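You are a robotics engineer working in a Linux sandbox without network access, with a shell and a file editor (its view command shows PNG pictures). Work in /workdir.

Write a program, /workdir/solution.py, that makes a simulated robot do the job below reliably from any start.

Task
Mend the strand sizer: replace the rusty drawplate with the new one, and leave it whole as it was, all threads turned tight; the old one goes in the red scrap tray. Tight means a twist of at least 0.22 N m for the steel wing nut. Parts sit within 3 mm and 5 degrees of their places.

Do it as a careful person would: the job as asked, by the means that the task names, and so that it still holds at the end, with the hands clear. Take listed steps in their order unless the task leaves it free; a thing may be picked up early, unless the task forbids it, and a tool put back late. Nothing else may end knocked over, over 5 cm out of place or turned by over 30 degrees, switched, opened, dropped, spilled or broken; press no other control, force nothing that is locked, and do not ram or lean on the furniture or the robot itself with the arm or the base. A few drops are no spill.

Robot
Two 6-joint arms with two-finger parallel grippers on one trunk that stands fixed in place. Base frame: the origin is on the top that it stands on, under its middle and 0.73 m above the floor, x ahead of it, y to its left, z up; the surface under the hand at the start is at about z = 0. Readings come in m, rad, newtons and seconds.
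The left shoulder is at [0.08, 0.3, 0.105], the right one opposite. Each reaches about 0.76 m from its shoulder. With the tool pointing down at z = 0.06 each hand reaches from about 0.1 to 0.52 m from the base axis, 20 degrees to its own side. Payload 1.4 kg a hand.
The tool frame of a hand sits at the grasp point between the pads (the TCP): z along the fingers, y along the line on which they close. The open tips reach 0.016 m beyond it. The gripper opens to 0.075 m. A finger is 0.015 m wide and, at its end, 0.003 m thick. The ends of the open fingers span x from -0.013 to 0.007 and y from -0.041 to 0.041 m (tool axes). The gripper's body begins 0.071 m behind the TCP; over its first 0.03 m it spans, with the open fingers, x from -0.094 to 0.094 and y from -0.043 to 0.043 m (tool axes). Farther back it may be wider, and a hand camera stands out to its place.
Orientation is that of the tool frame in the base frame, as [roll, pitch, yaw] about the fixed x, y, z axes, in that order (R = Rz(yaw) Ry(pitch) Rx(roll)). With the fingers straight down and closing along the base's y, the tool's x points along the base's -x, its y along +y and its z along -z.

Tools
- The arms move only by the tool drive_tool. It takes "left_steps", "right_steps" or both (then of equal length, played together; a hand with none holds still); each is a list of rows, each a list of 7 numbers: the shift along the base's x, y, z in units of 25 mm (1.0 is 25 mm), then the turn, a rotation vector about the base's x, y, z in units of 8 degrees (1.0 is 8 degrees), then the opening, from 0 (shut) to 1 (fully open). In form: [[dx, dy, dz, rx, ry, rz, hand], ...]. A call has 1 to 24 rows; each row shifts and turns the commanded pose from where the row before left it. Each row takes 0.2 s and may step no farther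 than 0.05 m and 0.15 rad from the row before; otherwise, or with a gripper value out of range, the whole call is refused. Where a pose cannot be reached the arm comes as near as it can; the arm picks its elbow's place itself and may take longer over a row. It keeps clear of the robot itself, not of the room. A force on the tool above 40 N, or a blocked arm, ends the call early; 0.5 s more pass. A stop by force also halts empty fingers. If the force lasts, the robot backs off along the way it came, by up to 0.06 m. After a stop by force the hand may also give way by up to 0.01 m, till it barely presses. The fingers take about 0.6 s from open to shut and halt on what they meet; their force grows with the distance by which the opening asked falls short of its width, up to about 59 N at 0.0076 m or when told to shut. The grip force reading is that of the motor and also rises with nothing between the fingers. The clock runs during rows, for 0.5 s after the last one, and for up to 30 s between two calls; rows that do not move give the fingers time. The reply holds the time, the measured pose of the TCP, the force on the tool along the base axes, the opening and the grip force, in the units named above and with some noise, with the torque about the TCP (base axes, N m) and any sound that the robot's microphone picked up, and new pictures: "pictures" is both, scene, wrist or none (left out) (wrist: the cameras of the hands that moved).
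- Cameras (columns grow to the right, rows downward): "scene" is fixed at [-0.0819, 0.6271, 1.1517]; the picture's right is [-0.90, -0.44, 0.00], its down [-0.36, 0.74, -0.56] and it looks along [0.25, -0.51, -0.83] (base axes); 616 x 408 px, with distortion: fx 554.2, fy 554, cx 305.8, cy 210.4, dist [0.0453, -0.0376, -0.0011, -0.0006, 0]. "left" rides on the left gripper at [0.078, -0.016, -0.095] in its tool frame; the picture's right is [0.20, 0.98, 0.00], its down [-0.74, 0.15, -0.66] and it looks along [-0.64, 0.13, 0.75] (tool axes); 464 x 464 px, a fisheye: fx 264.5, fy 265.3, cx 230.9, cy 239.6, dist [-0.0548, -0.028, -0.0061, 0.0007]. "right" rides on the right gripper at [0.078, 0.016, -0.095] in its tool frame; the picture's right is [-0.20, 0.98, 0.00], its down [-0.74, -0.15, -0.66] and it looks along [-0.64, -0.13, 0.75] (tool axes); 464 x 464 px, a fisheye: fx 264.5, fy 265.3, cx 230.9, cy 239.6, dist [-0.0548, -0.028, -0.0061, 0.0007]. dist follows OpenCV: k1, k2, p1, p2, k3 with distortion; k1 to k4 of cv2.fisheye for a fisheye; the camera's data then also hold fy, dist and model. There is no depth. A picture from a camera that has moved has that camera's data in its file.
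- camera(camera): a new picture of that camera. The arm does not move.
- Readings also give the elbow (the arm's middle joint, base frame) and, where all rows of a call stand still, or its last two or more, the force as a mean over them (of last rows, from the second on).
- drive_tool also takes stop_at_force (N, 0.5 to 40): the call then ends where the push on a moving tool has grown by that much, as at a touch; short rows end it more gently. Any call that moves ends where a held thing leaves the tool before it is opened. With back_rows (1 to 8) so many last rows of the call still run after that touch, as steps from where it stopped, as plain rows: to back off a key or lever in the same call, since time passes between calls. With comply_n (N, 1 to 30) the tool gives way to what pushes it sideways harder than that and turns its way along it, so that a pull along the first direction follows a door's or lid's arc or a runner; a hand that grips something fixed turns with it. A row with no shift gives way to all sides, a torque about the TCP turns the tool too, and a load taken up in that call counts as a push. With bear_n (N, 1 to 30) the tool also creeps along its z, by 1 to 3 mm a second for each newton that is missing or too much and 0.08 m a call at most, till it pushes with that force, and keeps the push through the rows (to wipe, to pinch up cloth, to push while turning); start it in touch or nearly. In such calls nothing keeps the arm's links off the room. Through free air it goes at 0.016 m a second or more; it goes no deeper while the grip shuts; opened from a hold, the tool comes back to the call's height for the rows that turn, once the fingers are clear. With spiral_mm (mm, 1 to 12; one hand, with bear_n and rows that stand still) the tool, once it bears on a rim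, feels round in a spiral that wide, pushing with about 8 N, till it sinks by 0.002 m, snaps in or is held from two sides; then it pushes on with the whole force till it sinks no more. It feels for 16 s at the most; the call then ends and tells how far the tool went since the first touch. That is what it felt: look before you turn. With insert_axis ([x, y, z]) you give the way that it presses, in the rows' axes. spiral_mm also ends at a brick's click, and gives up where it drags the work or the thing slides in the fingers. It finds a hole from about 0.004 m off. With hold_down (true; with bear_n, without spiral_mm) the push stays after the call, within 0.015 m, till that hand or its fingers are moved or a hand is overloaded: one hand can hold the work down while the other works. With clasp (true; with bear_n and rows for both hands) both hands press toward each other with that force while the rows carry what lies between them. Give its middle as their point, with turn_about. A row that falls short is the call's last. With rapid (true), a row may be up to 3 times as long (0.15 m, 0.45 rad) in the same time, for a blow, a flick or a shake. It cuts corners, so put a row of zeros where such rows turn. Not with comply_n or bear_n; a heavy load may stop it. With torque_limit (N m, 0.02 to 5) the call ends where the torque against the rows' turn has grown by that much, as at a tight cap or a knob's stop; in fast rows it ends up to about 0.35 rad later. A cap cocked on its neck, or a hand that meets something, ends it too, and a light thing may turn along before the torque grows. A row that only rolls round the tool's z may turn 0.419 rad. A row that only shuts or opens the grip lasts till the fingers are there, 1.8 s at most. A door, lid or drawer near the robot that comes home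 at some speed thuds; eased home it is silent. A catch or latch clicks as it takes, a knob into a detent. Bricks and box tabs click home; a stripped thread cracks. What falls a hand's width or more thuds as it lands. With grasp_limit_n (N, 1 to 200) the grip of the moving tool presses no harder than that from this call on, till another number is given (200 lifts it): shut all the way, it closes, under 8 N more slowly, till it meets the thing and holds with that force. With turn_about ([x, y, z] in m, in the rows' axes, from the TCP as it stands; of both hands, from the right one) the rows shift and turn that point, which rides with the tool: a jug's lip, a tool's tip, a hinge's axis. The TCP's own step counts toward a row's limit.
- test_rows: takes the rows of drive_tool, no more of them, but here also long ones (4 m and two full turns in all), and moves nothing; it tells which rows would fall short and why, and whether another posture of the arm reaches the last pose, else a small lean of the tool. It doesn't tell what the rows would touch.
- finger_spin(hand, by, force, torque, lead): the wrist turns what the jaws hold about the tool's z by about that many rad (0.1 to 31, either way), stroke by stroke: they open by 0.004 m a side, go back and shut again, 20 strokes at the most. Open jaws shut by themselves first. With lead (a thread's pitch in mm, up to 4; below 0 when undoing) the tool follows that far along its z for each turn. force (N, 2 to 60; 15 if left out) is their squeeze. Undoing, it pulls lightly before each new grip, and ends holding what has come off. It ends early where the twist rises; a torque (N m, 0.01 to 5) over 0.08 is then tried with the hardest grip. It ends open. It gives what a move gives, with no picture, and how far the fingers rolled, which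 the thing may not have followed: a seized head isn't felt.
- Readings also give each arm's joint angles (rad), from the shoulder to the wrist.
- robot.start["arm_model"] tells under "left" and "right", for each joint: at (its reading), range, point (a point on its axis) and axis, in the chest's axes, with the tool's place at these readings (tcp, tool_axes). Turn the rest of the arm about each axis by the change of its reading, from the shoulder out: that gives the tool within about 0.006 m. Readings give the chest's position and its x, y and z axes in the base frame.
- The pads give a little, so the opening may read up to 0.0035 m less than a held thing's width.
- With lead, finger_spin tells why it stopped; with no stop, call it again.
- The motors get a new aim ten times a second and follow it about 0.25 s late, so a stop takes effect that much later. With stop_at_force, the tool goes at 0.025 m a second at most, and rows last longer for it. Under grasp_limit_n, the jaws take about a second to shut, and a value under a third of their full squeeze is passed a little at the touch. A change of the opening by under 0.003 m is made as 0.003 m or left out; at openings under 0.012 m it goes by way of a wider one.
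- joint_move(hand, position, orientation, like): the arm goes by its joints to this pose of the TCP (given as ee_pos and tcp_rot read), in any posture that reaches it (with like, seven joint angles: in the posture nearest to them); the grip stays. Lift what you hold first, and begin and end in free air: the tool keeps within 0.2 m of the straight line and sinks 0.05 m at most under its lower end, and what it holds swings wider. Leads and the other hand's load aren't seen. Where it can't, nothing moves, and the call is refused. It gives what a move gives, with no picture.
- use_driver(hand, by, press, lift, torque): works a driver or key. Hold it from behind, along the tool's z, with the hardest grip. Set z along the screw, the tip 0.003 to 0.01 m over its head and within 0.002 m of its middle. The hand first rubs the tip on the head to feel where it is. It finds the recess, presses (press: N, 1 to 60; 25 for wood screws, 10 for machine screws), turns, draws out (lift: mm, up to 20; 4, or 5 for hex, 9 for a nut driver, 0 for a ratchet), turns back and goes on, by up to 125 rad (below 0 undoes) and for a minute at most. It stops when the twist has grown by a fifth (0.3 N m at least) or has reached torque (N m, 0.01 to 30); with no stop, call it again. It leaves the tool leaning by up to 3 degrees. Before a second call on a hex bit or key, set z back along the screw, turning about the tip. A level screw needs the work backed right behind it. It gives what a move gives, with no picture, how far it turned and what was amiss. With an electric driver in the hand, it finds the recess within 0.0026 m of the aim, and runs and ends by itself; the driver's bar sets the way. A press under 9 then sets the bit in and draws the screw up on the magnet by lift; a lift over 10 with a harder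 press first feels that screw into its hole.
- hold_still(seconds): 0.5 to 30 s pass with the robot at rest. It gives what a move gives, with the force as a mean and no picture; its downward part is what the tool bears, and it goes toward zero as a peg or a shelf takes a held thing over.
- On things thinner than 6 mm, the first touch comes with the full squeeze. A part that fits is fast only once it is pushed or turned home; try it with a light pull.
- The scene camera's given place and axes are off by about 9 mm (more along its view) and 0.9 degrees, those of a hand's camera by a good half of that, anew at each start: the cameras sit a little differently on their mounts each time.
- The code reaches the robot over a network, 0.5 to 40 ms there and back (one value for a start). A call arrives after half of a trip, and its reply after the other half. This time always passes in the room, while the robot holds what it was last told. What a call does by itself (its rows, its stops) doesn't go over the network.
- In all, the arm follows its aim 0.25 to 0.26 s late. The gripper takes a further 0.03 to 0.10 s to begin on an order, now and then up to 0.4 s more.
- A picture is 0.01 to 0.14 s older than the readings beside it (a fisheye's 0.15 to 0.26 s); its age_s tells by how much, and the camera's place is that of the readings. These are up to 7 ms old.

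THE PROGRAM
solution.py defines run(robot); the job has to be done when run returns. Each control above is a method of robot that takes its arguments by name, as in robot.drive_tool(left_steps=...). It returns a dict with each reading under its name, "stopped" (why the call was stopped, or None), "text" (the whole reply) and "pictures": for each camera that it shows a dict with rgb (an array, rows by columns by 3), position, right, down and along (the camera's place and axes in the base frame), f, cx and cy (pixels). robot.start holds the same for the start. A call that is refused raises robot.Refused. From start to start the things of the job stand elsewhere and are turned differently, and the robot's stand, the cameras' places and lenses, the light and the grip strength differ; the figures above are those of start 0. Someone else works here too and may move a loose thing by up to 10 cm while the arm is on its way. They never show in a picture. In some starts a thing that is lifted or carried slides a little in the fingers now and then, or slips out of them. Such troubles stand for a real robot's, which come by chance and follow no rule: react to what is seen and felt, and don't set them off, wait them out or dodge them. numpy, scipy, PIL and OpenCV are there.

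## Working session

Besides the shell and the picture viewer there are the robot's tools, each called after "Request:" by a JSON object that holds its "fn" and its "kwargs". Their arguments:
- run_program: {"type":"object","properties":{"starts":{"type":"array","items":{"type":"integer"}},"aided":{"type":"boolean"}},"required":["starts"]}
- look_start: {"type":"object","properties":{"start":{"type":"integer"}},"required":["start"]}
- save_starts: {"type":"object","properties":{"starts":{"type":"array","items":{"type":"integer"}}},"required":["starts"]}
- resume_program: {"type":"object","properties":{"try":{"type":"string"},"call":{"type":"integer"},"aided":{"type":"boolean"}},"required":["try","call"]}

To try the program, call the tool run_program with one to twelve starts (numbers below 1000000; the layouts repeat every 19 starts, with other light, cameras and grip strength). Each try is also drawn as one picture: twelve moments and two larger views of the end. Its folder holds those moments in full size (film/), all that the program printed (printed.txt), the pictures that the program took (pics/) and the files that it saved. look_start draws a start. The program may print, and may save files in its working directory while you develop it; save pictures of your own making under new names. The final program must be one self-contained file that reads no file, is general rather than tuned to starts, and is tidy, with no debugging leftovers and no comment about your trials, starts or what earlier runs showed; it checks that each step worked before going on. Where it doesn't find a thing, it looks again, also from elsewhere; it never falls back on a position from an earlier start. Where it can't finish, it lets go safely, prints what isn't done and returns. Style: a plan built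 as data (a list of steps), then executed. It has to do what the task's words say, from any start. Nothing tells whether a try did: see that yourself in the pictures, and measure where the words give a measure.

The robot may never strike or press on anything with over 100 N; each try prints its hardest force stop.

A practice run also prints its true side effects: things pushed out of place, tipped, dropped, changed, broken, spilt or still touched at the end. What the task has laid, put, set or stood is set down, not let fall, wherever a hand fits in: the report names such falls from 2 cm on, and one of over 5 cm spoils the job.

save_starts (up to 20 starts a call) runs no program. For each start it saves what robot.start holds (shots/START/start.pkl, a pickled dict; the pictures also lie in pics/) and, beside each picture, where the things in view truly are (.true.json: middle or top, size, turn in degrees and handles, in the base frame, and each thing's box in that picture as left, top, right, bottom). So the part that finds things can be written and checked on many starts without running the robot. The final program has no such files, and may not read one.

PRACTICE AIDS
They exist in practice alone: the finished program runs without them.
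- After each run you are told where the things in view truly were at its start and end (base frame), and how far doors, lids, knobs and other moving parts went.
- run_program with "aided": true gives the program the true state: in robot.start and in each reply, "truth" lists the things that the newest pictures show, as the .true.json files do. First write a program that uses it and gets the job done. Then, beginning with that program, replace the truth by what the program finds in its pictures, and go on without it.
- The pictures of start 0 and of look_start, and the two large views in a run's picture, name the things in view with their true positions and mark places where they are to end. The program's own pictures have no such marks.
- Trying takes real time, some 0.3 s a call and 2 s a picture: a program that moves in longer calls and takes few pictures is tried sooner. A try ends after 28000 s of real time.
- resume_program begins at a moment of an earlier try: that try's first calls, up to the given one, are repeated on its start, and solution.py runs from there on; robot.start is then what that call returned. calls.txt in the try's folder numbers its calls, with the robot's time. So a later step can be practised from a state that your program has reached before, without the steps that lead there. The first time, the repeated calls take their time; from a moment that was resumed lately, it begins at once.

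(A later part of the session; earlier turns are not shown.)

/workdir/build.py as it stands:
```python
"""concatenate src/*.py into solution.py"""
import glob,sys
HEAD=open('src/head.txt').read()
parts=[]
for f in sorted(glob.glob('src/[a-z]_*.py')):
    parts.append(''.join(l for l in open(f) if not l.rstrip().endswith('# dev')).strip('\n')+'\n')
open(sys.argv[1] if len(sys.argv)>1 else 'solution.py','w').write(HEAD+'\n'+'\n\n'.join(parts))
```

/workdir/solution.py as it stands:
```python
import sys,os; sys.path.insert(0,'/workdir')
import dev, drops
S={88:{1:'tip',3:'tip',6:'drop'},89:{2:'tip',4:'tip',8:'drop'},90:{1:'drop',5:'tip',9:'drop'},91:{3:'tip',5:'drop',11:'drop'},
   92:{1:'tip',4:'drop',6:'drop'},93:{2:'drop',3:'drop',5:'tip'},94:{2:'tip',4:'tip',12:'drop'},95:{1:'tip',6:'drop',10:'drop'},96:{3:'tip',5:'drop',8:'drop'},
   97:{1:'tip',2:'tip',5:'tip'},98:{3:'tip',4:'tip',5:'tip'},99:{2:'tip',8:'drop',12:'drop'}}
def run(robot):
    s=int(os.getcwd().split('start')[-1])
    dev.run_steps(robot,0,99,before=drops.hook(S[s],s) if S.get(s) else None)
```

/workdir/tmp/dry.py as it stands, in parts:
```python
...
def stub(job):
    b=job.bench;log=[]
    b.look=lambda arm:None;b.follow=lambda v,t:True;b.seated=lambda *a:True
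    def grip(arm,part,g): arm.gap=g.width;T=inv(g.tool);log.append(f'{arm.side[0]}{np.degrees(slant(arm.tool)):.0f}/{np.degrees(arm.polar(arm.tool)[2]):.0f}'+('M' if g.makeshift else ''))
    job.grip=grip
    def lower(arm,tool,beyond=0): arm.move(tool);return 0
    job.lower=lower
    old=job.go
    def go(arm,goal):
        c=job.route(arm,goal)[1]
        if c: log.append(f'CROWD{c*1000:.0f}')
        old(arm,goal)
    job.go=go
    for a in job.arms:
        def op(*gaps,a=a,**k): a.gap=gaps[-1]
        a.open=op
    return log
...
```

```bash
cd /workdir && cat src/f_bench.py
```

```text
from e_arm import *  # dev


# ---------------------------------------------------------------- what is known of the bench

def on_top(shift, turn, rise=0.3 * MM):
    """The doubt of a thing that stands on a level top."""
    return spread(np.array([shift, shift, rise]), np.array([0.2 * DEG, 0.2 * DEG, turn]))


def at_cells(cells, points):
    """The values of a map of the bench under these points."""
    index = np.round((points[..., :2] + SPAN) / CELL).astype(int).clip(0, len(cells) - 1)
    return cells[index[..., 1], index[..., 0]]


def plain_cells(view):
    """The cells that show nothing but the bench's plain top, and those that show the brighter paper of the leaflet."""
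    level, tinted = cv2.GaussianBlur(view.rgb.mean(2), (0, 0), 1.0), np.linalg.norm(view.tint, axis=2)
    near = view.overhead(level * (tinted < 0.13))[np.linalg.norm(GRID, axis=2) < 0.2]
    if (near > 60).sum() < 200:
        return np.zeros((2, *GRID.shape[:2]), bool)
    level /= np.median(near[near > 60])
    ripple = cv2.morphologyEx(level, cv2.MORPH_GRADIENT, np.ones((3, 3), np.uint8))
    masks = (tinted < 0.13) & (level > 0.6) & (level < 1.3) & (ripple < 0.14), (tinted < 0.25) & (level > 1.2)
    close = np.linalg.norm(GRID - view.pose[:3, 3], axis=2) < 2.2 * view.pose[2, 3]
    bare, paper = (view.overhead(mask.astype(np.uint8)) * close for mask in masks)
    return cv2.morphologyEx(bare, cv2.MORPH_OPEN, np.ones((9, 9), np.uint8)) > 0, paper > 0


def patches(view, mask, height):
    """The patches of a mask, laid on a level plane: the middle, the long axis (as y) and the sides of each."""
    flat = cv2.morphologyEx(view.overhead(mask, height), cv2.MORPH_CLOSE, np.ones((3, 3), np.uint8))
    for contour in cv2.findContours(flat, cv2.RETR_EXTERNAL, cv2.CHAIN_APPROX_SIMPLE)[0]:
        middle, sides, angle = cv2.minAreaRect(contour)
        yaw = wrap(angle * DEG + (sides[0] > sides[1]) * np.pi / 2, np.pi)
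        yield pose([*(np.array(middle) * CELL - SPAN), 0]) @ spin(yaw), (np.sort(sides) + 1) * CELL


def match(view, shape, seen, doubt, others, wide):
    """Fit a shape near a pose in the camera's frame. On a small shape, edges are sought close by only."""
    reaches = (8, 5, 3, 2, 1.5) if np.ptp(shape.corners, axis=0).max() > 0.06 else (4, 3, 2, 1.5)
    return Fit(view, shape, seen @ search([(view, seen, others)], shape, doubt) if wide else seen, doubt, others, reaches)


def sighting(view, shape, place, doubt, others, wide=False):
    """Fit a shape near a pose on the bench. The fit's `found` is the pose at which it is seen."""
    seen = inv(view.pose) @ place
    doubt = doubt + moved_doubt(inv(seen), view.doubt)
    fit = match(view, shape, seen, doubt, view.among(others), wide)
    fit.found = view.pose @ fit.place
    return fit


def best_of(fits, least):
    good = (fit for fit in fits if fit.match >= least and fit.firm >= least / 2 and fit.count >= 15)
    return max(good, key=lambda fit: fit.match, default=None)


def spot(view, shape, colour, height, size, others=(), least=0.6):
    """Look for a shape anywhere in a picture, starting from the patches of a colour that have about this size."""
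    guesses = [(abs(np.log(sides / size)).sum(), place) for place, sides in patches(view, view.coloured(colour), height)
               if 0.45 * size[1] < sides[1] < 1.6 * size[1] + 0.02 and 0.4 * size[0] < sides[0] < 2.5 * size[0] + 0.02
               and not any(other.colour == colour and other.distance(place[:3, 3]) < 8 * MM for other in others)]
    return best_of((sighting(view, shape, place, on_top(4 * MM + 0.05 * size[1], 6 * DEG), others, wide=True)
                    for _, place in sorted(guesses, key=lambda guess: guess[0])[:3]), least)


class Bench:
    """Where the things are, in the sizer's frame, and which cells of the bench were seen bare."""

    def __init__(self):
        self.sizer, self.robot = Thing("sizer", FRAME + STUDS), Thing("robot", ROBOT, pose())
        self.tray, self.rack = Thing("scrap tray", TRAY, looks=TRAY_HULL), Thing("plate rack", RACK)
        self.leaflet = Thing("leaflet", LEAFLET)
        parts = [nut("right wing nut", -STUD_Y), nut("left wing nut", STUD_Y), collar("right collar", -STUD_Y),
                 collar("left collar", STUD_Y), bar("clamp bar"), plate("rusty plate", OLD_PLATE),
                 plate("new plate", NEW_PLATE)]
        self.parts = {part.name: part for part in parts}
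        self.new = self.parts["new plate"]
        self.new.place, self.new.mounted, self.racked = None, False, True
        self.bare = np.zeros(GRID.shape[:2], bool)

    def things(self, *but):
        things = [self.sizer, self.tray, self.rack, self.leaflet, *self.parts.values()] if self.sizer.place is not None else []
        return [thing for thing in things if thing.place is not None and thing not in but]

    def forget(self, part):
        """From now on, a part's place is not known. Tells the one that it had."""
        place, part.place, part.mounted = part.place, None, False
        part.last_known = carry(place, part.middle)
        self.racked &= part is not self.new
        return place

    def landmark(self):
        """The sizer with the parts on it that cannot turn, as one shape, and all other things."""
        fixed = [part for part in self.parts.values() if part.mounted and part.pieces is not NUT]
        pieces = [piece for part in fixed for piece in placed(part.pieces, part.place)]
        return Shape(*self.sizer.pieces, *pieces), self.things(self.sizer, *fixed)

    def clearances(self, points, *but):
        """How close each point comes to the things on the bench."""
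        return np.min([thing.distance(points) for thing in [self.robot, *self.things()] if thing not in but], axis=0)

    def clearance(self, points, *but):
        return self.clearances(points, *but).min()

    def charted(self):
        """The cells of which it is known what stands there."""
        near = [thing.distance(GRID + EZ * thing.low[0, 2]) < 30 * MM for thing in self.things() if thing.place[2, 3] < 0.01]
        return np.any([cv2.dilate(self.bare.astype(np.uint8), np.ones((5, 5), np.uint8)), *near], axis=0)

    def elbow_room(self, reserved):
        """How far each cell is from all that is not bare bench, or too close to a loose part."""
        free = self.bare & (self.robot.distance(GRID) > 15 * MM)
        for thing in self.things() + reserved:
            if thing.place[2, 3] < 0.01:
                free &= thing.distance(GRID) > (30 * MM if isinstance(thing, Part) else 5 * MM)
        return cv2.distanceTransform(free.astype(np.uint8), cv2.DIST_L2, 5) * CELL

    # ---- seeing

    @staticmethod
    def know_fingers(arm, view):
        """Learn from the fingers in a picture how the camera sits on the hand."""
        hand, doubt = arm.expect(arm.hand_at)
        fit = match(view, fingers(arm.gap), hand, doubt, [(PALM, hand)], np.trace(doubt[:3, :3]) > (2 * MM) ** 2)
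        if fit.match > 0.6:
            arm.learn(arm.hand_at, fit)

    def look(self, arm, just_gripped=False):
        """Take a hand picture, and learn from it where the hand is and how it holds its load."""
        view = arm.picture()
        if arm.gap > 0.07:
            self.know_fingers(arm, view)
        view.blinds = [(fingers(arm.gap), arm.hand), (PALM, arm.hand)]
        view.pose, view.doubt = arm.expect(arm.camera_at)
        if arm.load:
            self.feel_plate(arm, view, just_gripped) if arm.load.thin else self.feel(arm, view)
            view.blinds.append((arm.load.shape, arm.hand @ arm.held))
        if self.sizer.place is not None:
            self.locate(arm, view)
            self.bare |= plain_cells(view)[0]
        return view

    def locate(self, arm, view):
        shape, others = self.landmark()
        unsure = np.trace(view.doubt[:3, :3]) > (4 * MM) ** 2
        for wide in (True,) if unsure else (False, True):
            fit = sighting(view, shape, pose(), spread(0.5 * MM, 0.2 * DEG), others, wide)
            view.located = fit.match > 0.6 and fit.count > 80
            if view.located:
                arm.learn(lambda state: inv(arm.camera_at(state)), fit)
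                view.pose, view.doubt = arm.expect(arm.camera_at)
            if view.located or len(fit.outline.points) < 100:
                return

    def feel(self, arm, view):
        """See how the load sits in the fingers: as it did, or a little aside, or else slid down and swung."""
        part, seen = arm.load, arm.hand @ arm.held
        others = view.among(self.things())
        for slid, (along, down, swing) in enumerate([(0.7, 0.25, 0.7), (1.5, 0.5, 1), (1.5, 4, 6)]):
            doubt = spread(np.array([along, 0.4, down]) * MM, np.array([0.5, swing, 4 if part.round else 0.7]) * DEG)
            doubt = moved_doubt(pose(turn=inv(arm.held)), doubt)
            fit = best_of((match(view, part.shape, seen @ spin(turn), doubt, others, slid) for turn in part.wobble),
                          part.likeness)
            view.felt = fit is not None and (slid or np.linalg.norm((fit.place - seen)[:3, 3]) < 1.6 * MM)
            if view.felt:
                arm.held = inv(arm.hand) @ fit.place
                return

    def feel_plate(self, arm, view, just_gripped):
        """A held plate shows only its edge, and a slide looks much like a shift sideways. So the first picture tells
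        how it sits between the pads, and later on it can only have slid or swung in its own plane."""
        shape, others = self.looks(arm.load, arm.tool @ arm.held), view.among(self.things())

        def fit(shift, turn, wide, swing=0):
            held = pose(turn=rot(EY * swing * DEG)) @ arm.held
            doubt = moved_doubt(inv(held), spread(np.array(shift) * MM, np.array(turn) * DEG))
            return match(view, shape, arm.hand @ held, doubt, others, wide)

        if just_gripped:
            least, fits = 50, [fit((1.5, 0.6, 0.3), (0.8, 0.5, 0.8), True)]
        else:
            still = fit((0.3, 0.05, 0.3), (0.08, 0.3, 0.08), False)
            least, swings = max(1.7 * still.count, 90), (0, -18, 18) if still.match < 0.6 else ()
            fits = [fit((1.5, 0.05, 4), (0.08, 6, 0.08), True, swing) for swing in swings]
        best = max(fits, key=lambda fit: fit.count, default=None)
        view.felt = (0 if just_gripped else still.count, [fit.count for fit in fits])  # dev
        if best and best.count > least:
            arm.held = inv(arm.hand) @ best.place

    def find_leaflet(self, views):
        """Find the foot of the standing leaflet: a strip of paper with bare bench before it and at its ends."""
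        tally = sum(paper * 1.0 - bare for bare, paper in map(plain_cells, views)).clip(-1, 1).astype(np.float32)
        best, (depth, width, _) = 1.2, self.leaflet.size / 2
        reach = np.arange(-104, 105) * CELL
        for yaw in np.arange(0, 360, 3) * DEG:
            x, y, _ = np.moveaxis(carry(spin(-yaw), np.stack(np.meshgrid(reach, reach, [0]), -1)[:, :, 0]), -1, 0)
            foot = (abs(y) < width) & (abs(x - 0.02) < 0.02)
            rim = (abs(y) < width + 0.03) & (abs(x - 0.005) < 0.035) & ~foot
            score = cv2.filter2D(tally, -1, foot / foot.sum() - rim / rim.sum(), borderType=cv2.BORDER_CONSTANT)
            if score.max() > best:
                best = score.max()
                self.leaflet.place = pose(GRID.reshape(-1, 3)[score.argmax()]) @ spin(yaw) @ pose(EX * depth)

    def looks(self, thing, place):
        return NEW_PLATE_STANDING if thing is self.new and abs(place[2, 0]) < 0.3 else thing.looks

    def outfit(self, thing):
        """What to look for to find a thing, and what else is about: the rack and its plate count as one."""
        if self.racked and thing in (self.rack, self.new):
            return self.rack, Shape(*RACK, *placed(NEW_PLATE_STANDING.pieces, RACKED)), self.things(self.rack, self.new)
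        return thing, self.looks(thing, thing.place), self.things(thing)

    def note(self, thing, fit):
        if fit:
            thing.place = upright(fit.found) if slant(fit.found) < 3 * DEG else fit.found
            if self.racked and thing is self.rack:
                self.new.place = thing.place @ RACKED
        return fit is not None

    def follow(self, view, thing):
        """Look for a thing about where it was."""
        thing, shape, others = self.outfit(thing)
        for wide in (False, True):
            doubt = thing.doubt(thing.place, *((8 * MM, 6 * DEG, 3 * MM) if wide else (2 * MM, 2 * DEG, MM)))
            fits = (sighting(view, shape, thing.place @ spin(turn), doubt, others, wide) for turn in thing.wobble)
            if self.note(thing, best_of(fits, thing.likeness)):
                return True
        return False

    def find(self, views, thing):
        """Look for a thing anywhere in some pictures."""
        thing, shape, others = self.outfit(thing)
        fits = (spot(view, shape, thing.colour, 0.6 * thing.size[2], np.sort(thing.size[:2]), others, 0.4) for view in views)
        fits = [fit for fit in fits if fit and fit.match > 0.6 and fit.count > 90]
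        return self.note(thing, max(fits, key=lambda fit: fit.firm * fit.match * fit.count, default=None))

    def seated(self, view, part, seat, play=0.5 * MM):
        """Whether a part is seen to sit in a seat, which leaves it some play along its length."""
        doubt, shape = spread([0.5 * MM, play, 2 * MM], np.array([1.5, 1.5, 1]) * DEG), self.looks(part, seat)
        fits = [sighting(view, shape if part.thin else part.shape, seat, doubt, self.things(part), wide) for wide in (False, True)]
        fits = [fit for fit in fits if fit.match > 0.7 and fit.count > 25
                and (abs(carry(inv(seat) @ fit.found, part.points) - part.points) < (3 * MM, 2 * MM + 3 * play, 3 * MM)).all()]
        return self.note(part, max(fits, key=lambda fit: fit.match, default=None))

    def follow_nut(self, view, part, turns=range(0, 180, 10)):
        """See how a nut stands on its stud."""
        doubt = on_top(0.3 * MM, 5 * DEG, 2 * MM)
        fit = best_of((sighting(view, part.shape, part.place @ spin(turn * DEG), doubt, self.things(part)) for turn in turns), part.likeness)
        if fit:
            part.place = pose([*part.home[:2, 3], fit.found[2, 3]], upright(fit.found))
        return fit is not None

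    # ---- looking for a part that has slipped or was moved

    def expected(self, view):
        """What each second pixel should show: the point, how far it is, and its colour (-1 for the bench)."""
        pixels = np.stack(np.meshgrid(*[np.arange(0, count, 2.0) for count in view.size]), axis=-1)
        rays, things = view.rays(pixels.reshape(-1, 2)), view.among([self.robot, *self.things()])
        depth, colour = np.hstack([cast(things, some) for some in np.array_split(rays, 12)])
        ways = rays @ view.pose[:3, :3].T
        floor = view.pose[2, 3] / np.maximum(-ways[:, 2], 1e-3)
        colour, depth = np.where(floor < depth, -1, colour), np.minimum(depth, floor)
        colour[~view.shows(pixels).ravel() | (-ways[:, 2] < 0.55)] = COLOURS.index("black")
        return [values.reshape(pixels.shape[:2] + values.shape[1:])
                for values in (view.pose[:3, 3] + ways * depth[:, None], depth, colour)]

    def oddities(self, view, part):
        """Where a picture shows something that could be this part, and no known thing: areas and points."""
        points, depth, colour = self.expected(view)

        def within(codes, margin):
            return cv2.erode(np.isin(colour, codes).astype(np.uint8), np.ones((margin, margin), np.uint8))

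        others = [COLOURS.index(name) for name in ("wood", "green", "red") if name != part.colour]
        if part.colour == "steel":
            grey = cv2.erode((np.linalg.norm(view.tint, axis=2) < 0.2).astype(np.uint8), np.ones((3, 3), np.uint8))
            edges = cv2.morphologyEx(np.log(view.smooth.mean(2) + 20), cv2.MORPH_GRADIENT, np.ones((3, 3), np.uint8))
            odd = grey[::2, ::2] * (((edges[::2, ::2] - 0.09) / 0.1).clip(0, 1) * within([-1], 5) + within(others, 3))
            odd *= (colour != -1) | at_cells(self.charted(), points)
        else:
            odd = view.coloured(part.colour)[::2, ::2] * within([-1, *others], 3)
        area = odd * (2 * depth / view.focal[0]) ** 2 * (abs(points) < 0.45).all(-1)
        points, area, found = points[area > 0], area[area > 0], []
        while len(area) and len(found) < 3:
            seeds = points[::1 + len(points) // 300]
            near = np.linalg.norm((seeds[:, None] - points)[..., :2], axis=2) < 0.6 * part.size.max()
            near = near[(near @ area).argmax()]
            middle = np.average(points[near], 0, area[near])
            found.append((area[near].sum(), np.r_[middle[:2], np.median(points[near, 2])]))
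            points, area = points[~near], area[~near]
        return [(size, at) for size, at in found if size > (8 * MM) ** 2]

    def tops(self, at, reach):
        """The heights of the level tops near a point on which something could lie."""
        around = at + np.array(box(*[(-reach, 0, reach)] * 2, [0]))
        heights = np.zeros(len(around))
        for thing in self.things(self.leaflet):
            inside = carry(inv(thing.place), around)[:, None, :2]
            under = ((inside > thing.low[:, :2]) & (inside < thing.high[:, :2])).all(2)
            under &= (thing.high - thing.low)[:, :2].min(1) > 10 * MM
            heights = np.maximum(heights, (under * (thing.high[:, 2] + thing.place[2, 3])).max(1) * (thing.place[2, 2] > 0.99))
        return np.unique(heights.round(3))

    def guesses(self, part, at):
        """The poses in which a part could lie near a point."""
        return [pose([*at[:2], height]) @ spin(yaw * DEG) @ part.laid(turn)
                for height in self.tops(at, 0.08 * part.size.max() + 2 * MM)
                for turn, period in part.rests for yaw in range(0, period, 12)]

    def possible(self, part, place):
        """Whether a part at this pose would not be sunk into the bench or into another thing."""
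        points = carry(place, part.points)
        sunk = [thing.shape.holds(carry(inv(thing.place), points), 3 * MM) for thing in self.things(part, self.leaflet)]
        return part.lowest(place) > -6 * MM and np.any(sunk, axis=0).mean() < 0.15

    def identify(self, views, part, guesses):
        """Find out from close pictures whether a part lies near one of these poses."""
        step = max(part.size.max() / 40, MM)
        others = [thing for thing in self.things(part) if thing.distance(guesses[0][:3, 3]) < part.size.max()]
        shifts, ranking = np.array(box(*[np.arange(-10, 11) * step] * 2, [0])), []
        for guess in guesses if views else ():
            places = np.tile(guess, (len(shifts), 1, 1))
            places[:, :3, 3] += shifts
            lines = [Outline(view, part.looks, inv(view.pose) @ guess, view.among(others), 150) for view in views]
            score = sum((likeness(line, inv(line.view.pose) @ places, 1.5 * step / MM)
                         for line in lines if len(line.points) > 20), np.zeros(len(places))) / len(views)
            ranking.append((score.max(), places[score.argmax()]))
        best, found = 0, None
        for score, place in sorted(ranking, key=lambda guess: -guess[0])[:6 if part.round else 4]:
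            if not part.round:
                sights = [(view, inv(view.pose) @ place, view.among(others)) for view in views]
                place = place @ search(sights, part.looks, part.doubt(place, 2 * step, 5 * DEG, 3 * step, 9 * DEG), 7, 600)
            doubt = part.doubt(place, 1.5 * MM, 5 * DEG, MM, 2 * DEG)
            fits = [sighting(view, part.looks, place, doubt, self.things(part)) for view in views]
            seen = np.mean([min(fit.match, 3 * fit.firm) for fit in fits if len(fit.outline.points) > 20] or 0)
            print('      guess', round(score, 2), np.round([(fit.match, fit.firm, fit.count) for fit in fits], 2).tolist(), (place[:3, 3] / MM).round(), np.degrees(np.arccos(place[2, 2].clip(-1, 1))).round()) if DEBUG else 0  # dev
            fit = max(fits, key=lambda fit: fit.match * fit.count)
            if seen > 0.3 + 0.25 * part.likeness and seen + score > best and self.possible(part, fit.found):
                best, found = seen + score, fit
        self.last = best, found  # dev
        return self.note(part, found)
DEBUG = False  # dev
```

```bash
cd /workdir && cat src/e_arm.py
```

```text
from d_things import *  # dev


# ---------------------------------------------------------------- the arms

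MOST_ROLL = 150 * DEG


class Trouble(Exception):
    """A step did not come out as it should."""


class Chain:
    """The joints of one arm, as the robot describes them."""

    USED = [0, 1, 3, 4, 5, 6]

    def __init__(self, model, chest):
        self.zero, self.range = (np.array(model[key])[self.USED] for key in ("at", "range"))
        self.points = carry(chest, np.array(model["point"])[self.USED])
        self.axes = unit(np.array(model["axis"])[self.USED] @ chest[:3, :3].T)
        self.tool = chest @ pose(model["tcp"], Rotation.from_matrix(np.transpose(model["tool_axes"])).as_matrix())

    def forward(self, angles):
        """The tool's pose, and how it moves with each joint."""
        frame, axes, points = np.eye(4), [], []
        for turn, axis, point in zip(rot(self.axes * (angles - self.zero)[:, None]), self.axes, self.points):
            axes.append(frame[:3, :3] @ axis)
            points.append(carry(frame, point))
            frame = frame @ pose(point - turn @ point, turn)
        frame = frame @ self.tool
        return frame, np.hstack([np.cross(axes, frame[:3, 3] - points), axes]).T

    def inverse(self, goal, angles):
        for _ in range(40):
            frame, rates = self.forward(angles)
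            miss = np.r_[goal[:3, 3] - frame[:3, 3], rotvec(goal[:3, :3] @ frame[:3, :3].T)]
            if abs(miss).max() < 2e-5:
                return angles
            step = np.linalg.solve(rates.T @ rates + 1e-6 * np.eye(6), rates.T @ miss)
            angles = angles + step * min(1, 0.4 / abs(step).max())
        return None

    def leeway(self, angles):
        return -1.0 if angles is None else min((angles - self.range[:, 0]).min(), (self.range[:, 1] - angles).min())


class Arm:
    """One arm. It learns from its pictures how its true pose in the sizer's frame differs from its readings."""

    STAND, OFFSET, SAG, MOUNT, PLAY = slice(0, 6), slice(6, 12), slice(12, 15), slice(15, 21), slice(21, 27)
    PLAY_SIZE = np.array([0.15, 0.12, 0.2, 0.3, 0.3, 0.3]) * DEG

    def __init__(self, robot, side):
        start = robot.start
        self.robot, self.side, self.stand = robot, side, pose()
        self.chain = Chain(start["arm_model"][side], pose(start["chest position"], np.transpose(start["chest axes"])))
        self.state = np.zeros(27)
        self.state[self.SAG] = 0.0, 0.09, 0.0
        self.doubt = np.diag(np.r_[np.zeros(6), np.full(6, 2 * DEG), np.full(3, 0.05), np.full(3, 4.5 * MM),
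                                   np.full(3, 0.35 * DEG), self.PLAY_SIZE] ** 2)
        self.angles = np.array(start[side + "_joint angles"])[Chain.USED]
        self.take(start)
        self.aim, self.grip = self.reading, 1.0
        self.load, self.grasp, self.held, self.resting = None, None, None, False
        self.mount = inv(self.reading) @ View(start["pictures"][side]).read

    # ---- where the hand is

    def anchor(self, sizer, doubt):
        """From now on, reckon in the frame of the sizer, which has about this pose in the base frame."""
        self.stand = inv(sizer)
        self.doubt[self.STAND, self.STAND] = doubt

    def take(self, reply):
        """Note the readings of a reply."""
        side = self.side
        self.reply = reply
        self.reading = pose(reply[side + "_ee_pos"], Rotation.from_euler("xyz", reply[side + "_tcp_rot"]).as_matrix())
        self.gap = reply[side + "_finger_gap"]
        self.force = self.stand[:3, :3] @ reply[side + "_wrist_force"]
        self.torque = self.stand[:3, :3] @ reply[side + "_ft_torque"]
        rough = np.array(reply[side + "_joint angles"])[Chain.USED]
        exact = self.chain.inverse(self.reading, rough)
        angles = rough if exact is None else exact
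        kept = np.ones(27)
        kept[self.PLAY] = np.exp(-abs(angles - self.angles) / 0.25 - 0.02)
        self.state, self.doubt = kept * self.state, np.outer(kept, kept) * self.doubt
        self.doubt[self.PLAY, self.PLAY] += np.diag((1 - kept[self.PLAY] ** 2) * self.PLAY_SIZE ** 2)
        self.angles = angles

    def bend(self, state, angles):
        """How far the joints truly are from their readings."""
        levers = -self.chain.forward(angles)[1][2, 1:4]
        return state[self.OFFSET] + state[self.PLAY] + np.r_[0, state[self.SAG] * (levers - 0.15), 0, 0]

    def tool_at(self, state, angles):
        return motion(state[self.STAND]) @ self.stand @ self.chain.forward(angles + self.bend(state, angles))[0]

    def camera_at(self, state):
        return self.tool_at(state, self.angles) @ motion(state[self.MOUNT]) @ self.mount

    def hand_at(self, state):
        """The tool's pose in the camera's frame."""
        return inv(motion(state[self.MOUNT]) @ self.mount)

    tool = property(lambda self: self.tool_at(self.state, self.angles))
    camera = property(lambda self: self.camera_at(self.state))
    hand = property(lambda self: self.hand_at(self.state))
    shoulder = property(lambda self: carry(motion(self.state[self.STAND]) @ self.stand, self.chain.points[0]))

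    def rates(self, predict, state):
        back = inv(predict(state))
        return np.column_stack([six_of(back @ predict(state + d)) for d in np.eye(27) * 1e-5]) / 1e-5

    def expect(self, predict):
        """A pose that follows from the state, and its doubt."""
        rates = self.rates(predict, self.state)
        return predict(self.state), rates @ self.doubt @ rates.T + spread(0.1 * MM, 0.03 * DEG)

    def learn(self, predict, fit):
        """Correct the state by a pose that was measured in a picture."""
        noise = np.linalg.inv(fit.info + np.linalg.inv(spread(0.1, 1.0))) + spread(0.1 * MM, 0.03 * DEG)
        state = self.state
        for _ in range(3):
            rates = self.rates(predict, state)
            gain = self.doubt @ rates.T @ np.linalg.inv(rates @ self.doubt @ rates.T + noise)
            state = self.state + gain @ (six_of(inv(predict(state)) @ fit.place) + rates @ (state - self.state))
        doubt = self.doubt - gain @ rates @ self.doubt
        self.state, self.doubt = state, (doubt + doubt.T) / 2

    # ---- moving

    def azimuth(self, point):
        return heading(np.asarray(point) - self.shoulder)

    def polar(self, tool):
        """A tool pose as azimuth and radius round the shoulder, roll, and the two parts of its lean."""
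        azimuth, lean = self.azimuth(tool[:3, 3]), np.cross(-EZ, tool[:3, 2])
        lean = unit(lean) * slant(tool)
        roll = wrap(heading(rot(-lean) @ -tool[:3, 0]) - azimuth)
        return np.array([azimuth, np.linalg.norm((tool[:3, 3] - self.shoulder)[:2]), roll, *lean[:2]])

    def at_polar(self, height, azimuth, radius, roll=0.0, *lean):
        at = np.r_[self.shoulder[:2] + radius * np.array([np.cos(azimuth), np.sin(azimuth)]), height]
        return pose(at, rot([*(lean or (0, 0)), 0]) @ downward(at, azimuth + roll)[:3, :3])

    def drawn_in(self, height, azimuth, roll):
        """A pose close to the shoulder; azimuth and roll count toward the robot's middle."""
        inward = 1 if self.side == "right" else -1
        return self.at_polar(height, heading(self.stand[:3, 0]) + inward * azimuth, 0.2, inward * roll)

    def solve(self, goal):
        """The joint readings at which the tool truly has this pose, or None."""
        azimuth, _, roll = self.polar(goal)[:3]
        seed = np.array([(azimuth - heading(self.stand[:3, 0])) * np.sign(self.chain.axes[0, 2]), 0.1, 1.7, 1.2,
                         np.pi / 2, roll * np.sign(self.chain.axes[5, 2])])
        true = self.chain.inverse(inv(motion(self.state[self.STAND]) @ self.stand) @ goal, seed)
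        return None if true is None else true - self.bend(self.state, true - self.bend(self.state, true))

    def eased(self, goal):
        """A pose, leaning outward no more than it takes to reach it, and the joint readings for it."""
        lean, (outward, radius, roll) = 0.0, self.polar(goal)[:3]
        while lean < 30 * DEG and abs(roll) < MOST_ROLL and radius < 0.6:
            leaning = pose(goal[:3, 3], tilt(lean, outward) @ goal[:3, :3])
            angles = self.solve(leaning)
            lack = 0.02 - self.chain.leeway(angles)
            if lack <= 0:
                return leaning, angles
            lean += min(0.45 * lack + 0.1 * DEG, 6 * DEG)
        raise Trouble(f"the {self.side} arm does not reach a pose")

    def strain(self, goal):
        """The lean that the arm would have to add to reach a pose, and more if the wrist is rolled near its end."""
        try:
            leaning, angles = self.eased(goal)
            return np.linalg.norm(rotvec(leaning @ inv(goal))) + 0.3 * max(0, abs(angles[5]) + 0.15 - self.chain.range[5, 1])
        except Trouble:
            return np.inf

    def aim_for(self, goal):
        return self.chain.forward(self.eased(goal)[1])[0]

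    def drive(self, aims, grips=None, picture=False, **options):
        """Play commanded poses, one a row. Tells why the call stopped, or None."""
        grips = grips or [self.grip] * len(aims)
        for first in range(0, len(aims), 24):
            rows, at = [], self.aim
            for aim, grip in zip(aims[first:first + 24], grips[first:]):
                step = np.r_[aim[:3, 3] - at[:3, 3], rotvec(aim @ inv(at))].round(4)  # the robot takes no finer steps
                at = pose(at[:3, 3] + step[:3], rot(step[3:]) @ at[:3, :3])
                rows.append([*(step[:3] / 0.025), *(step[3:] / (8 * DEG)), float(grip)])
            shots = {"pictures": "wrist"} if picture and first + 24 >= len(aims) else {}
            self.take(self.robot.drive_tool(**{self.side + "_steps": rows}, **shots, **options))
            self.grip = rows[-1][6]
            cut = self.reply["stopped"] or "out of reach" in self.reply["text"]
            self.aim = self.reading if cut else at
            if self.load and self.gap < max(self.grasp.width - 5.5 * MM, 0.7 * MM):
                lost, self.load = self.load, None
                lost.fell, lost.last_known = True, self.tool[:3, 3]
                raise Trouble(f"the {lost.name} has slipped out of the fingers")
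            if cut:
                return self.reply["stopped"] or "out of reach"
        return None

    @staticmethod
    def line(start, end, stride):
        """Commanded poses on the straight way between two. A mere roll may go in longer rows."""
        shift, turn = end[:3, 3] - start[:3, 3], rotvec(end @ inv(start))
        way, angle = np.linalg.norm(shift), np.linalg.norm(turn)
        off_axis = np.linalg.norm(np.cross(turn, start[:3, 2]))
        count = min(max(way / stride, angle / 0.145), max(way / (1.3 * MM), angle / 0.41, off_axis / (2 * DEG)))
        count = max(1, int(np.ceil(count)))
        return [pose(start[:3, 3] + shift * t, rot(turn * t) @ start[:3, :3]) for t in np.arange(1, count + 1) / count]

    def way(self, start, goals, stride=0.035):
        aims = [start]
        for goal in goals:
            aims += self.line(aims[-1], self.aim_for(goal), stride)
        return aims[1:]

    def move(self, *goals, stride=0.035, **options):
        return self.drive(self.way(self.aim, goals, stride), **options)

    def creep(self, goal, stride=0.01, **options):
        """A short move that allows for how far the soft joints now trail their command."""
        lag = (self.aim[:3, 3] - self.reading[:3, 3]).clip(-3 * MM, 3 * MM)
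        twist = rotvec(self.aim @ inv(self.reading)).clip(-DEG, DEG)
        aim = self.aim_for(goal)
        return self.drive(self.line(self.aim, pose(aim[:3, 3] + lag, rot(twist) @ aim[:3, :3]), stride), **options)

    def arrive(self):
        """In free air the tool ends close to its command. If not, it is held up, or a stop has changed the command."""
        astray = apart(self.aim, self.reading, 0.1)
        held_up = astray > 8 * MM and np.linalg.norm(self.force) > 4
        if held_up:
            self.relax()
        if astray > 5 * MM:
            self.aim = self.reading
        self.unhindered(held_up and "something holds it up")

    def settle(self, goal, within=0.7 * MM):
        for _ in range(5):
            if apart(self.eased(goal)[0], self.tool, 0.06) < within:
                return
            self.unhindered(self.creep(goal))

    def unhindered(self, stopped):
        if stopped:
            raise Trouble(f"the {self.side} arm was stopped: {stopped}")

    def relax(self):
        """Take the command back to where the tool is, so that it presses on nothing."""
        self.drive(self.line(self.aim, self.reading, 0.01))

    def open(self, *gaps, **options):
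        return self.drive([self.aim] * len(gaps), [np.clip(gap / 0.075, 0, 1) for gap in gaps], **options)

    def picture(self):
        return View(self.robot.camera(camera=self.side)["pictures"][self.side])
```

```bash
cd /workdir && export OMP_NUM_THREADS=1 OPENBLAS_NUM_THREADS=1 && sed -i 's/b.look=lambda arm:None/b.look=lambda arm,**k:None/' tmp/dry.py && python3 build.py tmp/built.py && python3 -m pyflakes tmp/built.py; python3 -c "
import importlib.util
s=importlib.util.spec_from_file_location('b','tmp/built.py');m=importlib.util.module_from_spec(s);s.loader.exec_module(m);print('ok')"; cd tmp && (timeout 200 python3 dry.py 0 > d0.txt 2>&1 & timeout 200 python3 dry.py 1 > d1.txt 2>&1; wait); cat d0.txt d1.txt
```

```text
ok
57 [221. -28.] r0/8 [100 -70] | l0/-63 [100  70] | l0/-30 [-90 170] | r0/41 [  80 -160] | r0/32 [-100  -10] | l0/-24 | r0/86 | r0/14 | r0/37 | l0/-20 | l0/-13 | r0/24 | 39s
59 [295.  64.] r0/5 [ 100 -120] | l0/-85 [100  70] | l0/-52 [130 170] | r0/37 [ -80 -170] | l0/-42 [-110   10] | l0/-42 | r5/66 | l0/-25 | r0/36 | l0/12 | l0/-62 | r0/23 | 43s
61 [276.   2.] r0/9 [-100 -170] | l0/-79 [110 110] | l0/-46 [-100  170] | r0/42 [  80 -180] | l5/-37 [-100    0] | l0/-39 | r0/74 | l5/-23 | r0/-54 | l0/14 | l0/88 | r0/-51 | 42s
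64 [239. -98.] r0/19 [100 -10] | r0/-1 [100  80] | r0/32 [-150  190] | r0/52 [  80 -190] | r0/40 [-100   30] | l10/-25 | r0/-77 | r0/17 | r0/-4 | r0/3 | r0/43 | r0/54 | 36s
58 [220. -48.] r0/10 [100 -70] | l0/-68 [100  70] | l0/-35 [-100  170] | r0/42 [  80 -200] | r0/33 [-100    0] | l5/-29 | r0/87 | r0/15 | r0/-73 | l0/4 | l0/-17 | r0/25 | 41s
60 [245. -44.] r0/9 [100 -80] | l0/-64 [100  70] | l0/-31 [-100  170] | r0/41 [  70 -170] | r0/32 [-100    0] | l0/-26 | r0/87 | r0/14 | r0/-21 | l0/10 | l0/-44 | r0/56 | 37s
63 [244. -57.] r0/7 [100 -70] | l0/-65 [-100  180] | l0/-32 [130 170] | r0/40 [  80 -170] | r0/31 [-100    0] | l0/-26 | r0/86 | r0/12 | r0/9 | l0/89 | l0/8 | r0/54 | 40s
65 [264. -27.] r0/17 [ 100 -110] | l0/-71 [100  80] | l0/-38 [-100  170] | r0/50 [ -80 -170] | r0/42 [-100    0] | l0/-32 | r0/86 | r0/26 | r0/-33 | l0/-2 | l0/-50 | r0/35 | 34s
69 [226. -34.] r0/8 [  90 -170] | l0/-63 [110 130] | l0/-30 [-100  170] | r0/41 [  80 -270] | r0/32 [-100    0] | l0/-24 | r0/85 | r0/13 | r0/2 | l0/13 | l0/98 | r0/70 | 39s
python3.13: No module named pyflakes
```

```bash
cd /workdir && cat src/head.txt src/a_geom.py src/b_solids.py src/d_things.py
```

```text
"""Mend the strand sizer: swap its rusty drawplate for the new one, and put the old one in the scrap tray.

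The job is the list PLAN at the end of this file. Things are found by fitting simple solids to the edges in the
hand cameras' pictures. The sizer serves as a landmark, from which each arm learns how far off its readings are.
"""
from contextlib import suppress
from copy import copy
from itertools import chain, product

import cv2
import numpy as np
from scipy.spatial import ConvexHull
from scipy.spatial.transform import Rotation

MM = 0.001
DEG = np.pi / 180
EX, EY, EZ = np.eye(3)


# ---------------------------------------------------------------- rigid motions

def rot(vector):
    return Rotation.from_rotvec(np.array(vector, float)).as_matrix()


def rotvec(matrix):
    return Rotation.from_matrix(matrix[:3, :3]).as_rotvec()


def pose(at=(0, 0, 0), turn=None):
    out = np.eye(4)
    out[:3, 3] = at
    if turn is not None:
        out[:3, :3] = turn[:3, :3]
    return out


def inv(frame):
    return pose(-frame[:3, :3].T @ frame[:3, 3], frame[:3, :3].T)


def carry(frame, points):
    return np.asarray(points, float) @ frame[:3, :3].T + frame[:3, 3]


def motion(six):
    """The rigid motion of a shift and a rotation vector."""
    return pose(six[:3], rot(six[3:]))


def six_of(frame):
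    return np.r_[frame[:3, 3], rotvec(frame)]


def apart(one, other, lever):
    """How far two poses are from each other, with 1 rad counted as `lever`."""
    return np.linalg.norm(six_of(inv(one) @ other) * np.repeat([1, lever], 3))


def spin(angle):
    return pose(turn=rot(EZ * angle))


def shifted(frame, by):
    return pose(frame[:3, 3] + by, frame)


def unit(vector):
    return vector / (np.linalg.norm(vector, axis=-1, keepdims=True) + 1e-12)


def wrap(angle, period=2 * np.pi):
    return (angle + period / 2) % period - period / 2


def slant(frame):
    """The angle between a frame's z and the vertical."""
    return np.arccos(min(abs(frame[2, 2]), 1))


def tipping(place):
    """The angle by which a frame's z has turned away from pointing up."""
    return np.arccos(place[2, 2].clip(-1, 1))


def upright(place):
    """A pose turned the shortest way till its z points up."""
    return pose(place[:3, 3], rot(unit(np.cross(place[:3, 2], EZ)) * tipping(place)) @ place[:3, :3])


def levelled(tool):
    """A tool pose turned about its own x till the fingers close along a level line."""
    return tool @ pose(turn=rot(EX * np.arctan2(tool[2, 1], -tool[2, 2])))


def heading(vector):
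    return np.arctan2(vector[1], vector[0])


def tilt(lean, toward):
    """The turn that makes downward fingers lean toward a heading."""
    return rot(lean * np.array([np.sin(toward), -np.cos(toward), 0]))


def downward(at, yaw, lean=0.0, toward=0.0):
    """A tool pose with the fingers down and the camera looking along `yaw`; the fingers may lean."""
    return pose(at, tilt(lean, toward) @ rot(EZ * yaw) @ np.diag([-1.0, 1, -1]))
from a_geom import *  # dev


# ---------------------------------------------------------------- solids

# Colours as (log red/green, log blue/green), which shadows hardly change.
TINT = {"grey": (0, 0), "steel": (0, 0), "black": (0, 0), "wood": (0.26, -0.45), "green": (-0.45, -0.30),
        "brass": (0.25, -1.20), "rust": (0.80, -0.55), "red": (1.05, -0.10)}
COLOURS = list(TINT)
TINTS = np.array(list(TINT.values()), float)


class Shape:
    """A rigid thing made of convex pieces, each given by its corners (mm) and its colour."""

    def __init__(self, *pieces):
        self.pieces = pieces
        planes, starts, ends, sides, owner = [], [], [], [], []
        count = 0
        for index, (corners, _) in enumerate(pieces):
            hull = ConvexHull(np.asarray(corners, float) * MM)
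            starts.append(sum(map(len, planes)))
            planes.append(np.unique(hull.equations.round(7), axis=0))
            for face, others in enumerate(hull.neighbors):
                for k, other in enumerate(others):
                    normals = hull.equations[[face, other], :3]
                    if other > face and normals[0] @ normals[1] < 0.99999:
                        ends.append(np.delete(hull.simplices[face], k) + count)
                        sides.append(normals)
                        owner.append(index)
            count += len(corners)
        self.corners = np.vstack([corners for corners, _ in pieces]) * MM
        self.planes, self.starts = np.vstack(planes), np.array(starts)
        self.ends, self.sides, self.owner = np.array(ends), np.array(sides), np.array(owner)
        self.sharp = (self.sides[:, 0] * self.sides[:, 1]).sum(1) < 0.6
        self.colour = np.array([COLOURS.index(colour) for _, colour in pieces])

    def cast(self, eye, rays):
        """How far each ray goes before it meets the shape, and the piece that it meets."""
        slope = rays @ self.planes[:, :3].T
        reach = -(self.planes[:, :3] @ eye + self.planes[:, 3]) / np.where(abs(slope) < 1e-9, 1e-9, slope)
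        enter = np.maximum.reduceat(np.where(slope < 0, reach, -np.inf), self.starts, axis=1)
        leave = np.minimum.reduceat(np.where(slope >= 0, reach, np.inf), self.starts, axis=1)
        depth = np.where((enter < leave) & (enter > 0), enter, np.inf)
        return depth.min(1), depth.argmin(1)

    def holds(self, points, depth=0.0):
        """Which points are inside the shape, at least this deep."""
        return (np.maximum.reduceat(points @ self.planes[:, :3].T + self.planes[:, 3], self.starts, axis=1) < -depth).any(1)

    def outline(self, eye, spacing, most):
        """Sample the edges that face the eye, at least `spacing` rad apart: edge numbers and shares along them."""
        a, b = self.corners[self.ends[:, 0]], self.corners[self.ends[:, 1]]
        facing = (self.sides * (eye - a)[:, None]).sum(2) > 0
        drawn = np.flatnonzero((facing[:, 0] != facing[:, 1]) | (self.sharp & facing[:, 0]))
        seen = np.linalg.norm(unit(a - eye) - unit(b - eye), axis=1)[drawn]
        counts = np.ceil(seen / max(spacing, seen.sum() / most) - 0.25).astype(int)
        edges = np.repeat(drawn, counts)
        order = np.arange(len(edges)) - np.repeat(np.cumsum(counts) - counts, counts)
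        return edges, (order + 0.5) / np.repeat(counts, counts)


def box(xs, ys, zs):
    return [(x, y, z) for x in xs for y in ys for z in zs]


def drum(radius, zs, y=0.0, sides=16):
    angles = np.arange(sides) * 2 * np.pi / sides
    return [(radius * np.cos(a), y + radius * np.sin(a), z) for z in zs for a in angles]


def both(size):
    return -size, size
from c_view import *  # dev


# ---------------------------------------------------------------- the things of the job (mm)
# The sizer's frame serves as the room's: its origin is on the bench under the sizer's middle, y runs along the
# clamp bar to the left, z up. A loose part's origin is the middle of its underside.

STUD_Y, STUD_TOP, POST_TOP, THREAD_TOP, PITCH = 74 * MM, 125 * MM, 80 * MM, 117.5 * MM, 1.25 * MM
TIP = 15.5 * MM


def chamfered(x, y, z, cut):
    return box(both(x), both(y - cut), (z,)) + box(both(x - cut), both(y), (z,))


def placed(pieces, place):
    return [(carry(place, np.array(corners) * MM) / MM, colour) for corners, colour in pieces]


FRAME = [(box(both(44.8), both(124.9), (1.5, 22.2)), "wood")]
FRAME += [(box(both(16.8), (47 * s, 91.7 * s), (22.2, 80)), "wood") for s in (-1, 1)]
STUDS = [(drum(4, (80, 122), 74 * s, 12) + drum(2.7, (125,), 74 * s, 12), "steel") for s in (-1, 1)]
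BAR = [(box(both(17), both(91.9), (0, 16)), "green")]
COLLAR = [(drum(11, (0, 14.2)), "brass")]
WING = [(8, 3.4), (10.9, 2.9), (17.2, 5.7), (24.5, 16.2), (21.3, 22.9), (13.7, 20.7), (8, 10)]
NUT = [(drum(9.45, (0, 11.3)), "steel")]
NUT += [([(r * s, y, z) for r, z in WING for y in both(1.5)], "steel") for s in (-1, 1)]
OLD_PLATE, NEW_PLATE = ([(box(both(1.5), both(55), (0, 55)), colour)] for colour in ("rust", "steel"))
# Standing on wood, the new plate mirrors it: only its top edge stands out.
NEW_PLATE_STANDING = Shape((box(both(1.5), both(55), (54.9, 55)), "grey"), (box(both(1.5), both(55), (0, 54.9)), "wood"))
RACK = [(box(both(24.9), both(75), (0, 5)), "wood")]
RACK += [(box((2 * s, 13.8 * s), both(57.7), (5, 20.5)), "wood") for s in (-1, 1)]
RACKED = pose(EZ * 6 * MM)
TRAY = [(box(both(58), both(83), (0, 4)), "red")]
TRAY += [(box((57 * s, 60 * s), both(84), (0, 30)), "red") for s in (-1, 1)]
TRAY += [(box(both(60), (82 * s, 85 * s), (0, 30)), "red") for s in (-1, 1)]
TRAY_HULL = [(chamfered(57.7, 83, 1, 7) + chamfered(60.1, 84.6, 28, 7), "red")]
LEAFLET = [(box(both(96.5 * (1 - z / 270)), both(210), (z, z + 30)), "grey") for z in range(0, 270, 30)]
ROBOT = [(drum(48, (0, 70)), "black"), (drum(26, (70, 600)), "black")]
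ROBOT += [(box((15, 105), (255 * s, 345 * s), (0, 240)), "black") for s in (-1, 1)]
ROBOT += [(box((22, 98), (198 * s, 402 * s), (0, 5)), "black") for s in (-1, 1)]

# A finger's cross-sections in the tool's frame: z, x from, x to, y from, y to.
FINGER = np.array([(15.4, -6.7, 5.1, 0, 2.9), (-10.7, -29.2, 5.1, 0.6, 7.35), (-54.4, -61.6, 5.5, 3.6, 25.1)])
PALM = Shape((box((-90, 15), both(75), (-130, -50)), "black"))


def finger_cuts(gap, side, sections=FINGER):
    return [box((a, b), side * (gap / MM / 2 + np.array([c, d])), (z,)) for z, a, b, c, d in sections]


def fingers(gap):
    cuts = [finger_cuts(gap, side) for side in (-1, 1)]
    return Shape(*[(finger[k] + finger[k + 1], "black") for finger in cuts for k in (0, 1)])


def finger_edges(gap):
    """Points along the edges of the fingers' ends."""
    return np.vstack([np.linspace(*finger_cuts(gap, side)[:2], 20).reshape(-1, 3) for side in (-1, 1)]) * MM


def hand_points(gap):
    """Points all over the hand, in the tool's frame: the fingers with a wide berth, its body, wrist and camera."""
    points = []
    for t in np.linspace(0, 1, 9):
        ys = gap / MM / 2 + np.array([3.6 * t, 2.9 + 24 * t])
        points += box(np.linspace(-6.7 - 87.3 * t, 5.3, 2 + int(4 * t)), (*ys, *-ys), (15.4 - 81.4 * t,))
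    points += box(np.linspace(-94, 7, 6), np.linspace(-50, 50, 6), (-66,))
    points += box((-94, -44, 7), (-50, 0, 50), np.arange(-100, -230, -30))
    points += box((35, 62, 92), (-30, 0, 30), (-82, -115))
    return np.array(points) * MM


class Thing:
    """Something on the bench: its shape, how it looks, and its pose if that is known."""

    def __init__(self, name, pieces, place=None, looks=None):
        self.name, self.pieces, self.place = name, pieces, place
        self.shape, self.looks, self.colour = Shape(*pieces), Shape(*(looks or pieces)), pieces[0][1]
        self.low, self.high = (np.array([edge(corners, axis=0) for corners, _ in pieces]) * MM for edge in (np.min, np.max))
        self.size, self.middle = self.high.max(0) - self.low.min(0), (self.high.max(0) + self.low.min(0)) / 2
        # A nut mirrors what is round it and has thin wings: less of it shows, and only at the right turn.
        self.likeness, self.wobble = (0.42, np.arange(-20, 21, 10) * DEG) if pieces is NUT else (0.6, [0])

    def distance(self, points):
        """How far points are from the boxes round the thing's pieces."""
        inside = carry(inv(self.place), points)[..., None, :]
        return np.linalg.norm(inside - inside.clip(self.low, self.high), axis=-1).min(-1)

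    def doubt(self, place, shift, turn, rise, tip=0.2 * DEG):
        """The doubt of a pose on a level top, in the thing's own frame."""
        return moved_doubt(pose(self.middle, inv(place)), spread(np.array([shift, shift, rise]), np.array([tip, tip, turn])))

    def laid(self, turn):
        """The pose in which the thing, turned like this, touches a level top with its middle over the origin."""
        corners = carry(pose(turn=turn), self.shape.corners - self.middle)
        return pose(-EZ * corners[:, 2].min(), turn) @ pose(-self.middle)


class Grasp:
    """The tool's pose in a part's frame, and the part's width there. A makeshift grasp only serves to set it up."""

    def __init__(self, tool, width, makeshift=0.0, spare=21 * MM):
        self.tool, self.width, self.makeshift, self.opening = tool, width, makeshift, min(width + spare, 0.075)


class Part(Thing):
    """A part that belongs at `home`, sinks to `seat` by its weight, and is free once its underside is above `entry`.

    `rests` are the ways in which it can lie: a turn, and after how many degrees round the vertical it looks the same.
    `pinches` are for a part that lies anyhow: the line on which the fingers close, a point on it, the width there,
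    and how far the fingertips go beyond that line.
    """

    def __init__(self, name, pieces, bores, home, entry, grasps, rests, pinches):
        super().__init__(name, pieces, pose(home), pieces + bores)
        self.home, self.entry, self.grasps, self.rests, self.pinches = pose(home), entry, grasps, rests, pinches
        self.seat, self.mounted, self.fell, self.last_known, self.tried = self.home, True, False, self.home[:3, 3], []
        self.round, self.thin = self.size.max() < 0.06, self.size.min() < 0.005
        corners = self.shape.corners
        self.points = np.linspace(corners, corners * (1, -1, 1), 1 if self.round else 15).reshape(-1, 3)

    def lowest(self, place):
        return carry(place, self.shape.corners)[:, 2].min()

    def off_seat(self):
        """How far the part is from its seat, whichever way round it is."""
        middle = np.linalg.norm(carry(self.place, self.middle) - carry(self.seat, self.middle))
        turn = slant(self.place) if self.round else max(slant(self.place), abs(self.place[1, 0]))
        return middle + turn * self.size.max() / 2

    def makeshifts(self):
        """Grasps from above for the part as it lies."""
        down = -self.place[2, :3]
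        for rank, (across, at, width, deepest) in enumerate(self.pinches):
            along = unit(down - across * (across @ down))
            for way, pitch, short in product((-1, 1), (0, -15, 15, -30, 30, -40, 40), np.linspace(0, max(deepest, 2), 4)):
                z = rot(across * pitch * DEG) @ along
                tool = pose(at + z * ((deepest - short) * MM - TIP), np.column_stack([np.cross(way * across, z), way * across, z]))
                if z @ down > 0.72 and not self.shape.holds(carry(tool, finger_edges((width + 1) * MM))).any():
                    for spare in (21, 9):
                        cost = 2 + 0.6 * rank + 0.01 * abs(pitch) + 0.3 * short + 0.04 * (21 - spare)
                        yield Grasp(tool, width * MM, cost, spare * MM)


def grasps_across(hold, width):
    """Grasps across a long part: at its middle or a little aside, upright or leaning along it."""
    return [Grasp(downward((0, -way * aside * MM, hold), way * np.pi / 2, lean * DEG, way * np.pi / 2), width)
            for way in (-1, 1) for aside in (0, 15) for lean in (-10, -5, 0, 5, 10, 15)]


def nut(name, y):
    grasps = [Grasp(downward(EZ * 19.5 * MM, yaw), 19 * MM) for yaw in (0, np.pi)]
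    rests = [(np.eye(3), 180), (rot(EX * 121 * DEG), 360)]
    rests += [(rot(EX * 90 * DEG) @ rot(EZ * roll * DEG), 360) for roll in (-19, 0, 19)]
    pinches = [(EZ, EZ * 5.6 * MM, 11.3, -0.5), (EX, EZ * 16.2 * MM, 49, 8)]
    part = Part(name, NUT, [(drum(4.1, (-0.1, 11.4)), "black")], (0, y, 110 * MM), STUD_TOP, grasps, rests, pinches)
    part.place, part.seat = part.home @ spin(np.pi / 2), pose((0, y, THREAD_TOP))
    return part


def collar(name, y):
    grasps = [Grasp(downward(EZ * 18.5 * MM, yaw * DEG), 21.4 * MM) for yaw in range(0, 360, 30)]
    rests = [(np.eye(3), 1), (rot(EX * 90 * DEG), 180)]
    pinches = [(EZ, EZ * 7.1 * MM, 14.2, -0.5), (EX, EZ * 7.1 * MM, 21.4, 6)]
    return Part(name, COLLAR, [], (0, y, 96 * MM), STUD_TOP, grasps, rests, pinches)


def bar(name):
    bores = [(drum(4.7, (-0.1, 16.1), y), "black") for y in both(74)]
    rests = [(np.eye(3), 180), (rot(EY * 90 * DEG), 180)]
    pinches = [(across, np.array([0, y, 8]) * MM, width, depth)
               for y in (0, -30, 30) for across, width, depth in ((EX, 34, 5), (EZ, 16, 0))]
    return Part(name, BAR, bores, (0, 0, POST_TOP), STUD_TOP, grasps_across(19.5 * MM, 34 * MM), rests, pinches)


def plate(name, pieces):
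    rests = [(np.eye(3), 180), (rot(EY * 90 * DEG), 180)]
    pinches = [(EZ, np.array([0, y, 27.5]) * MM, 55, 4.5) for y in (0, -25, 25)]
    return Part(name, pieces, [], (0, 0, 24.3 * MM), POST_TOP, grasps_across(50 * MM, 3 * MM), rests, pinches)
```

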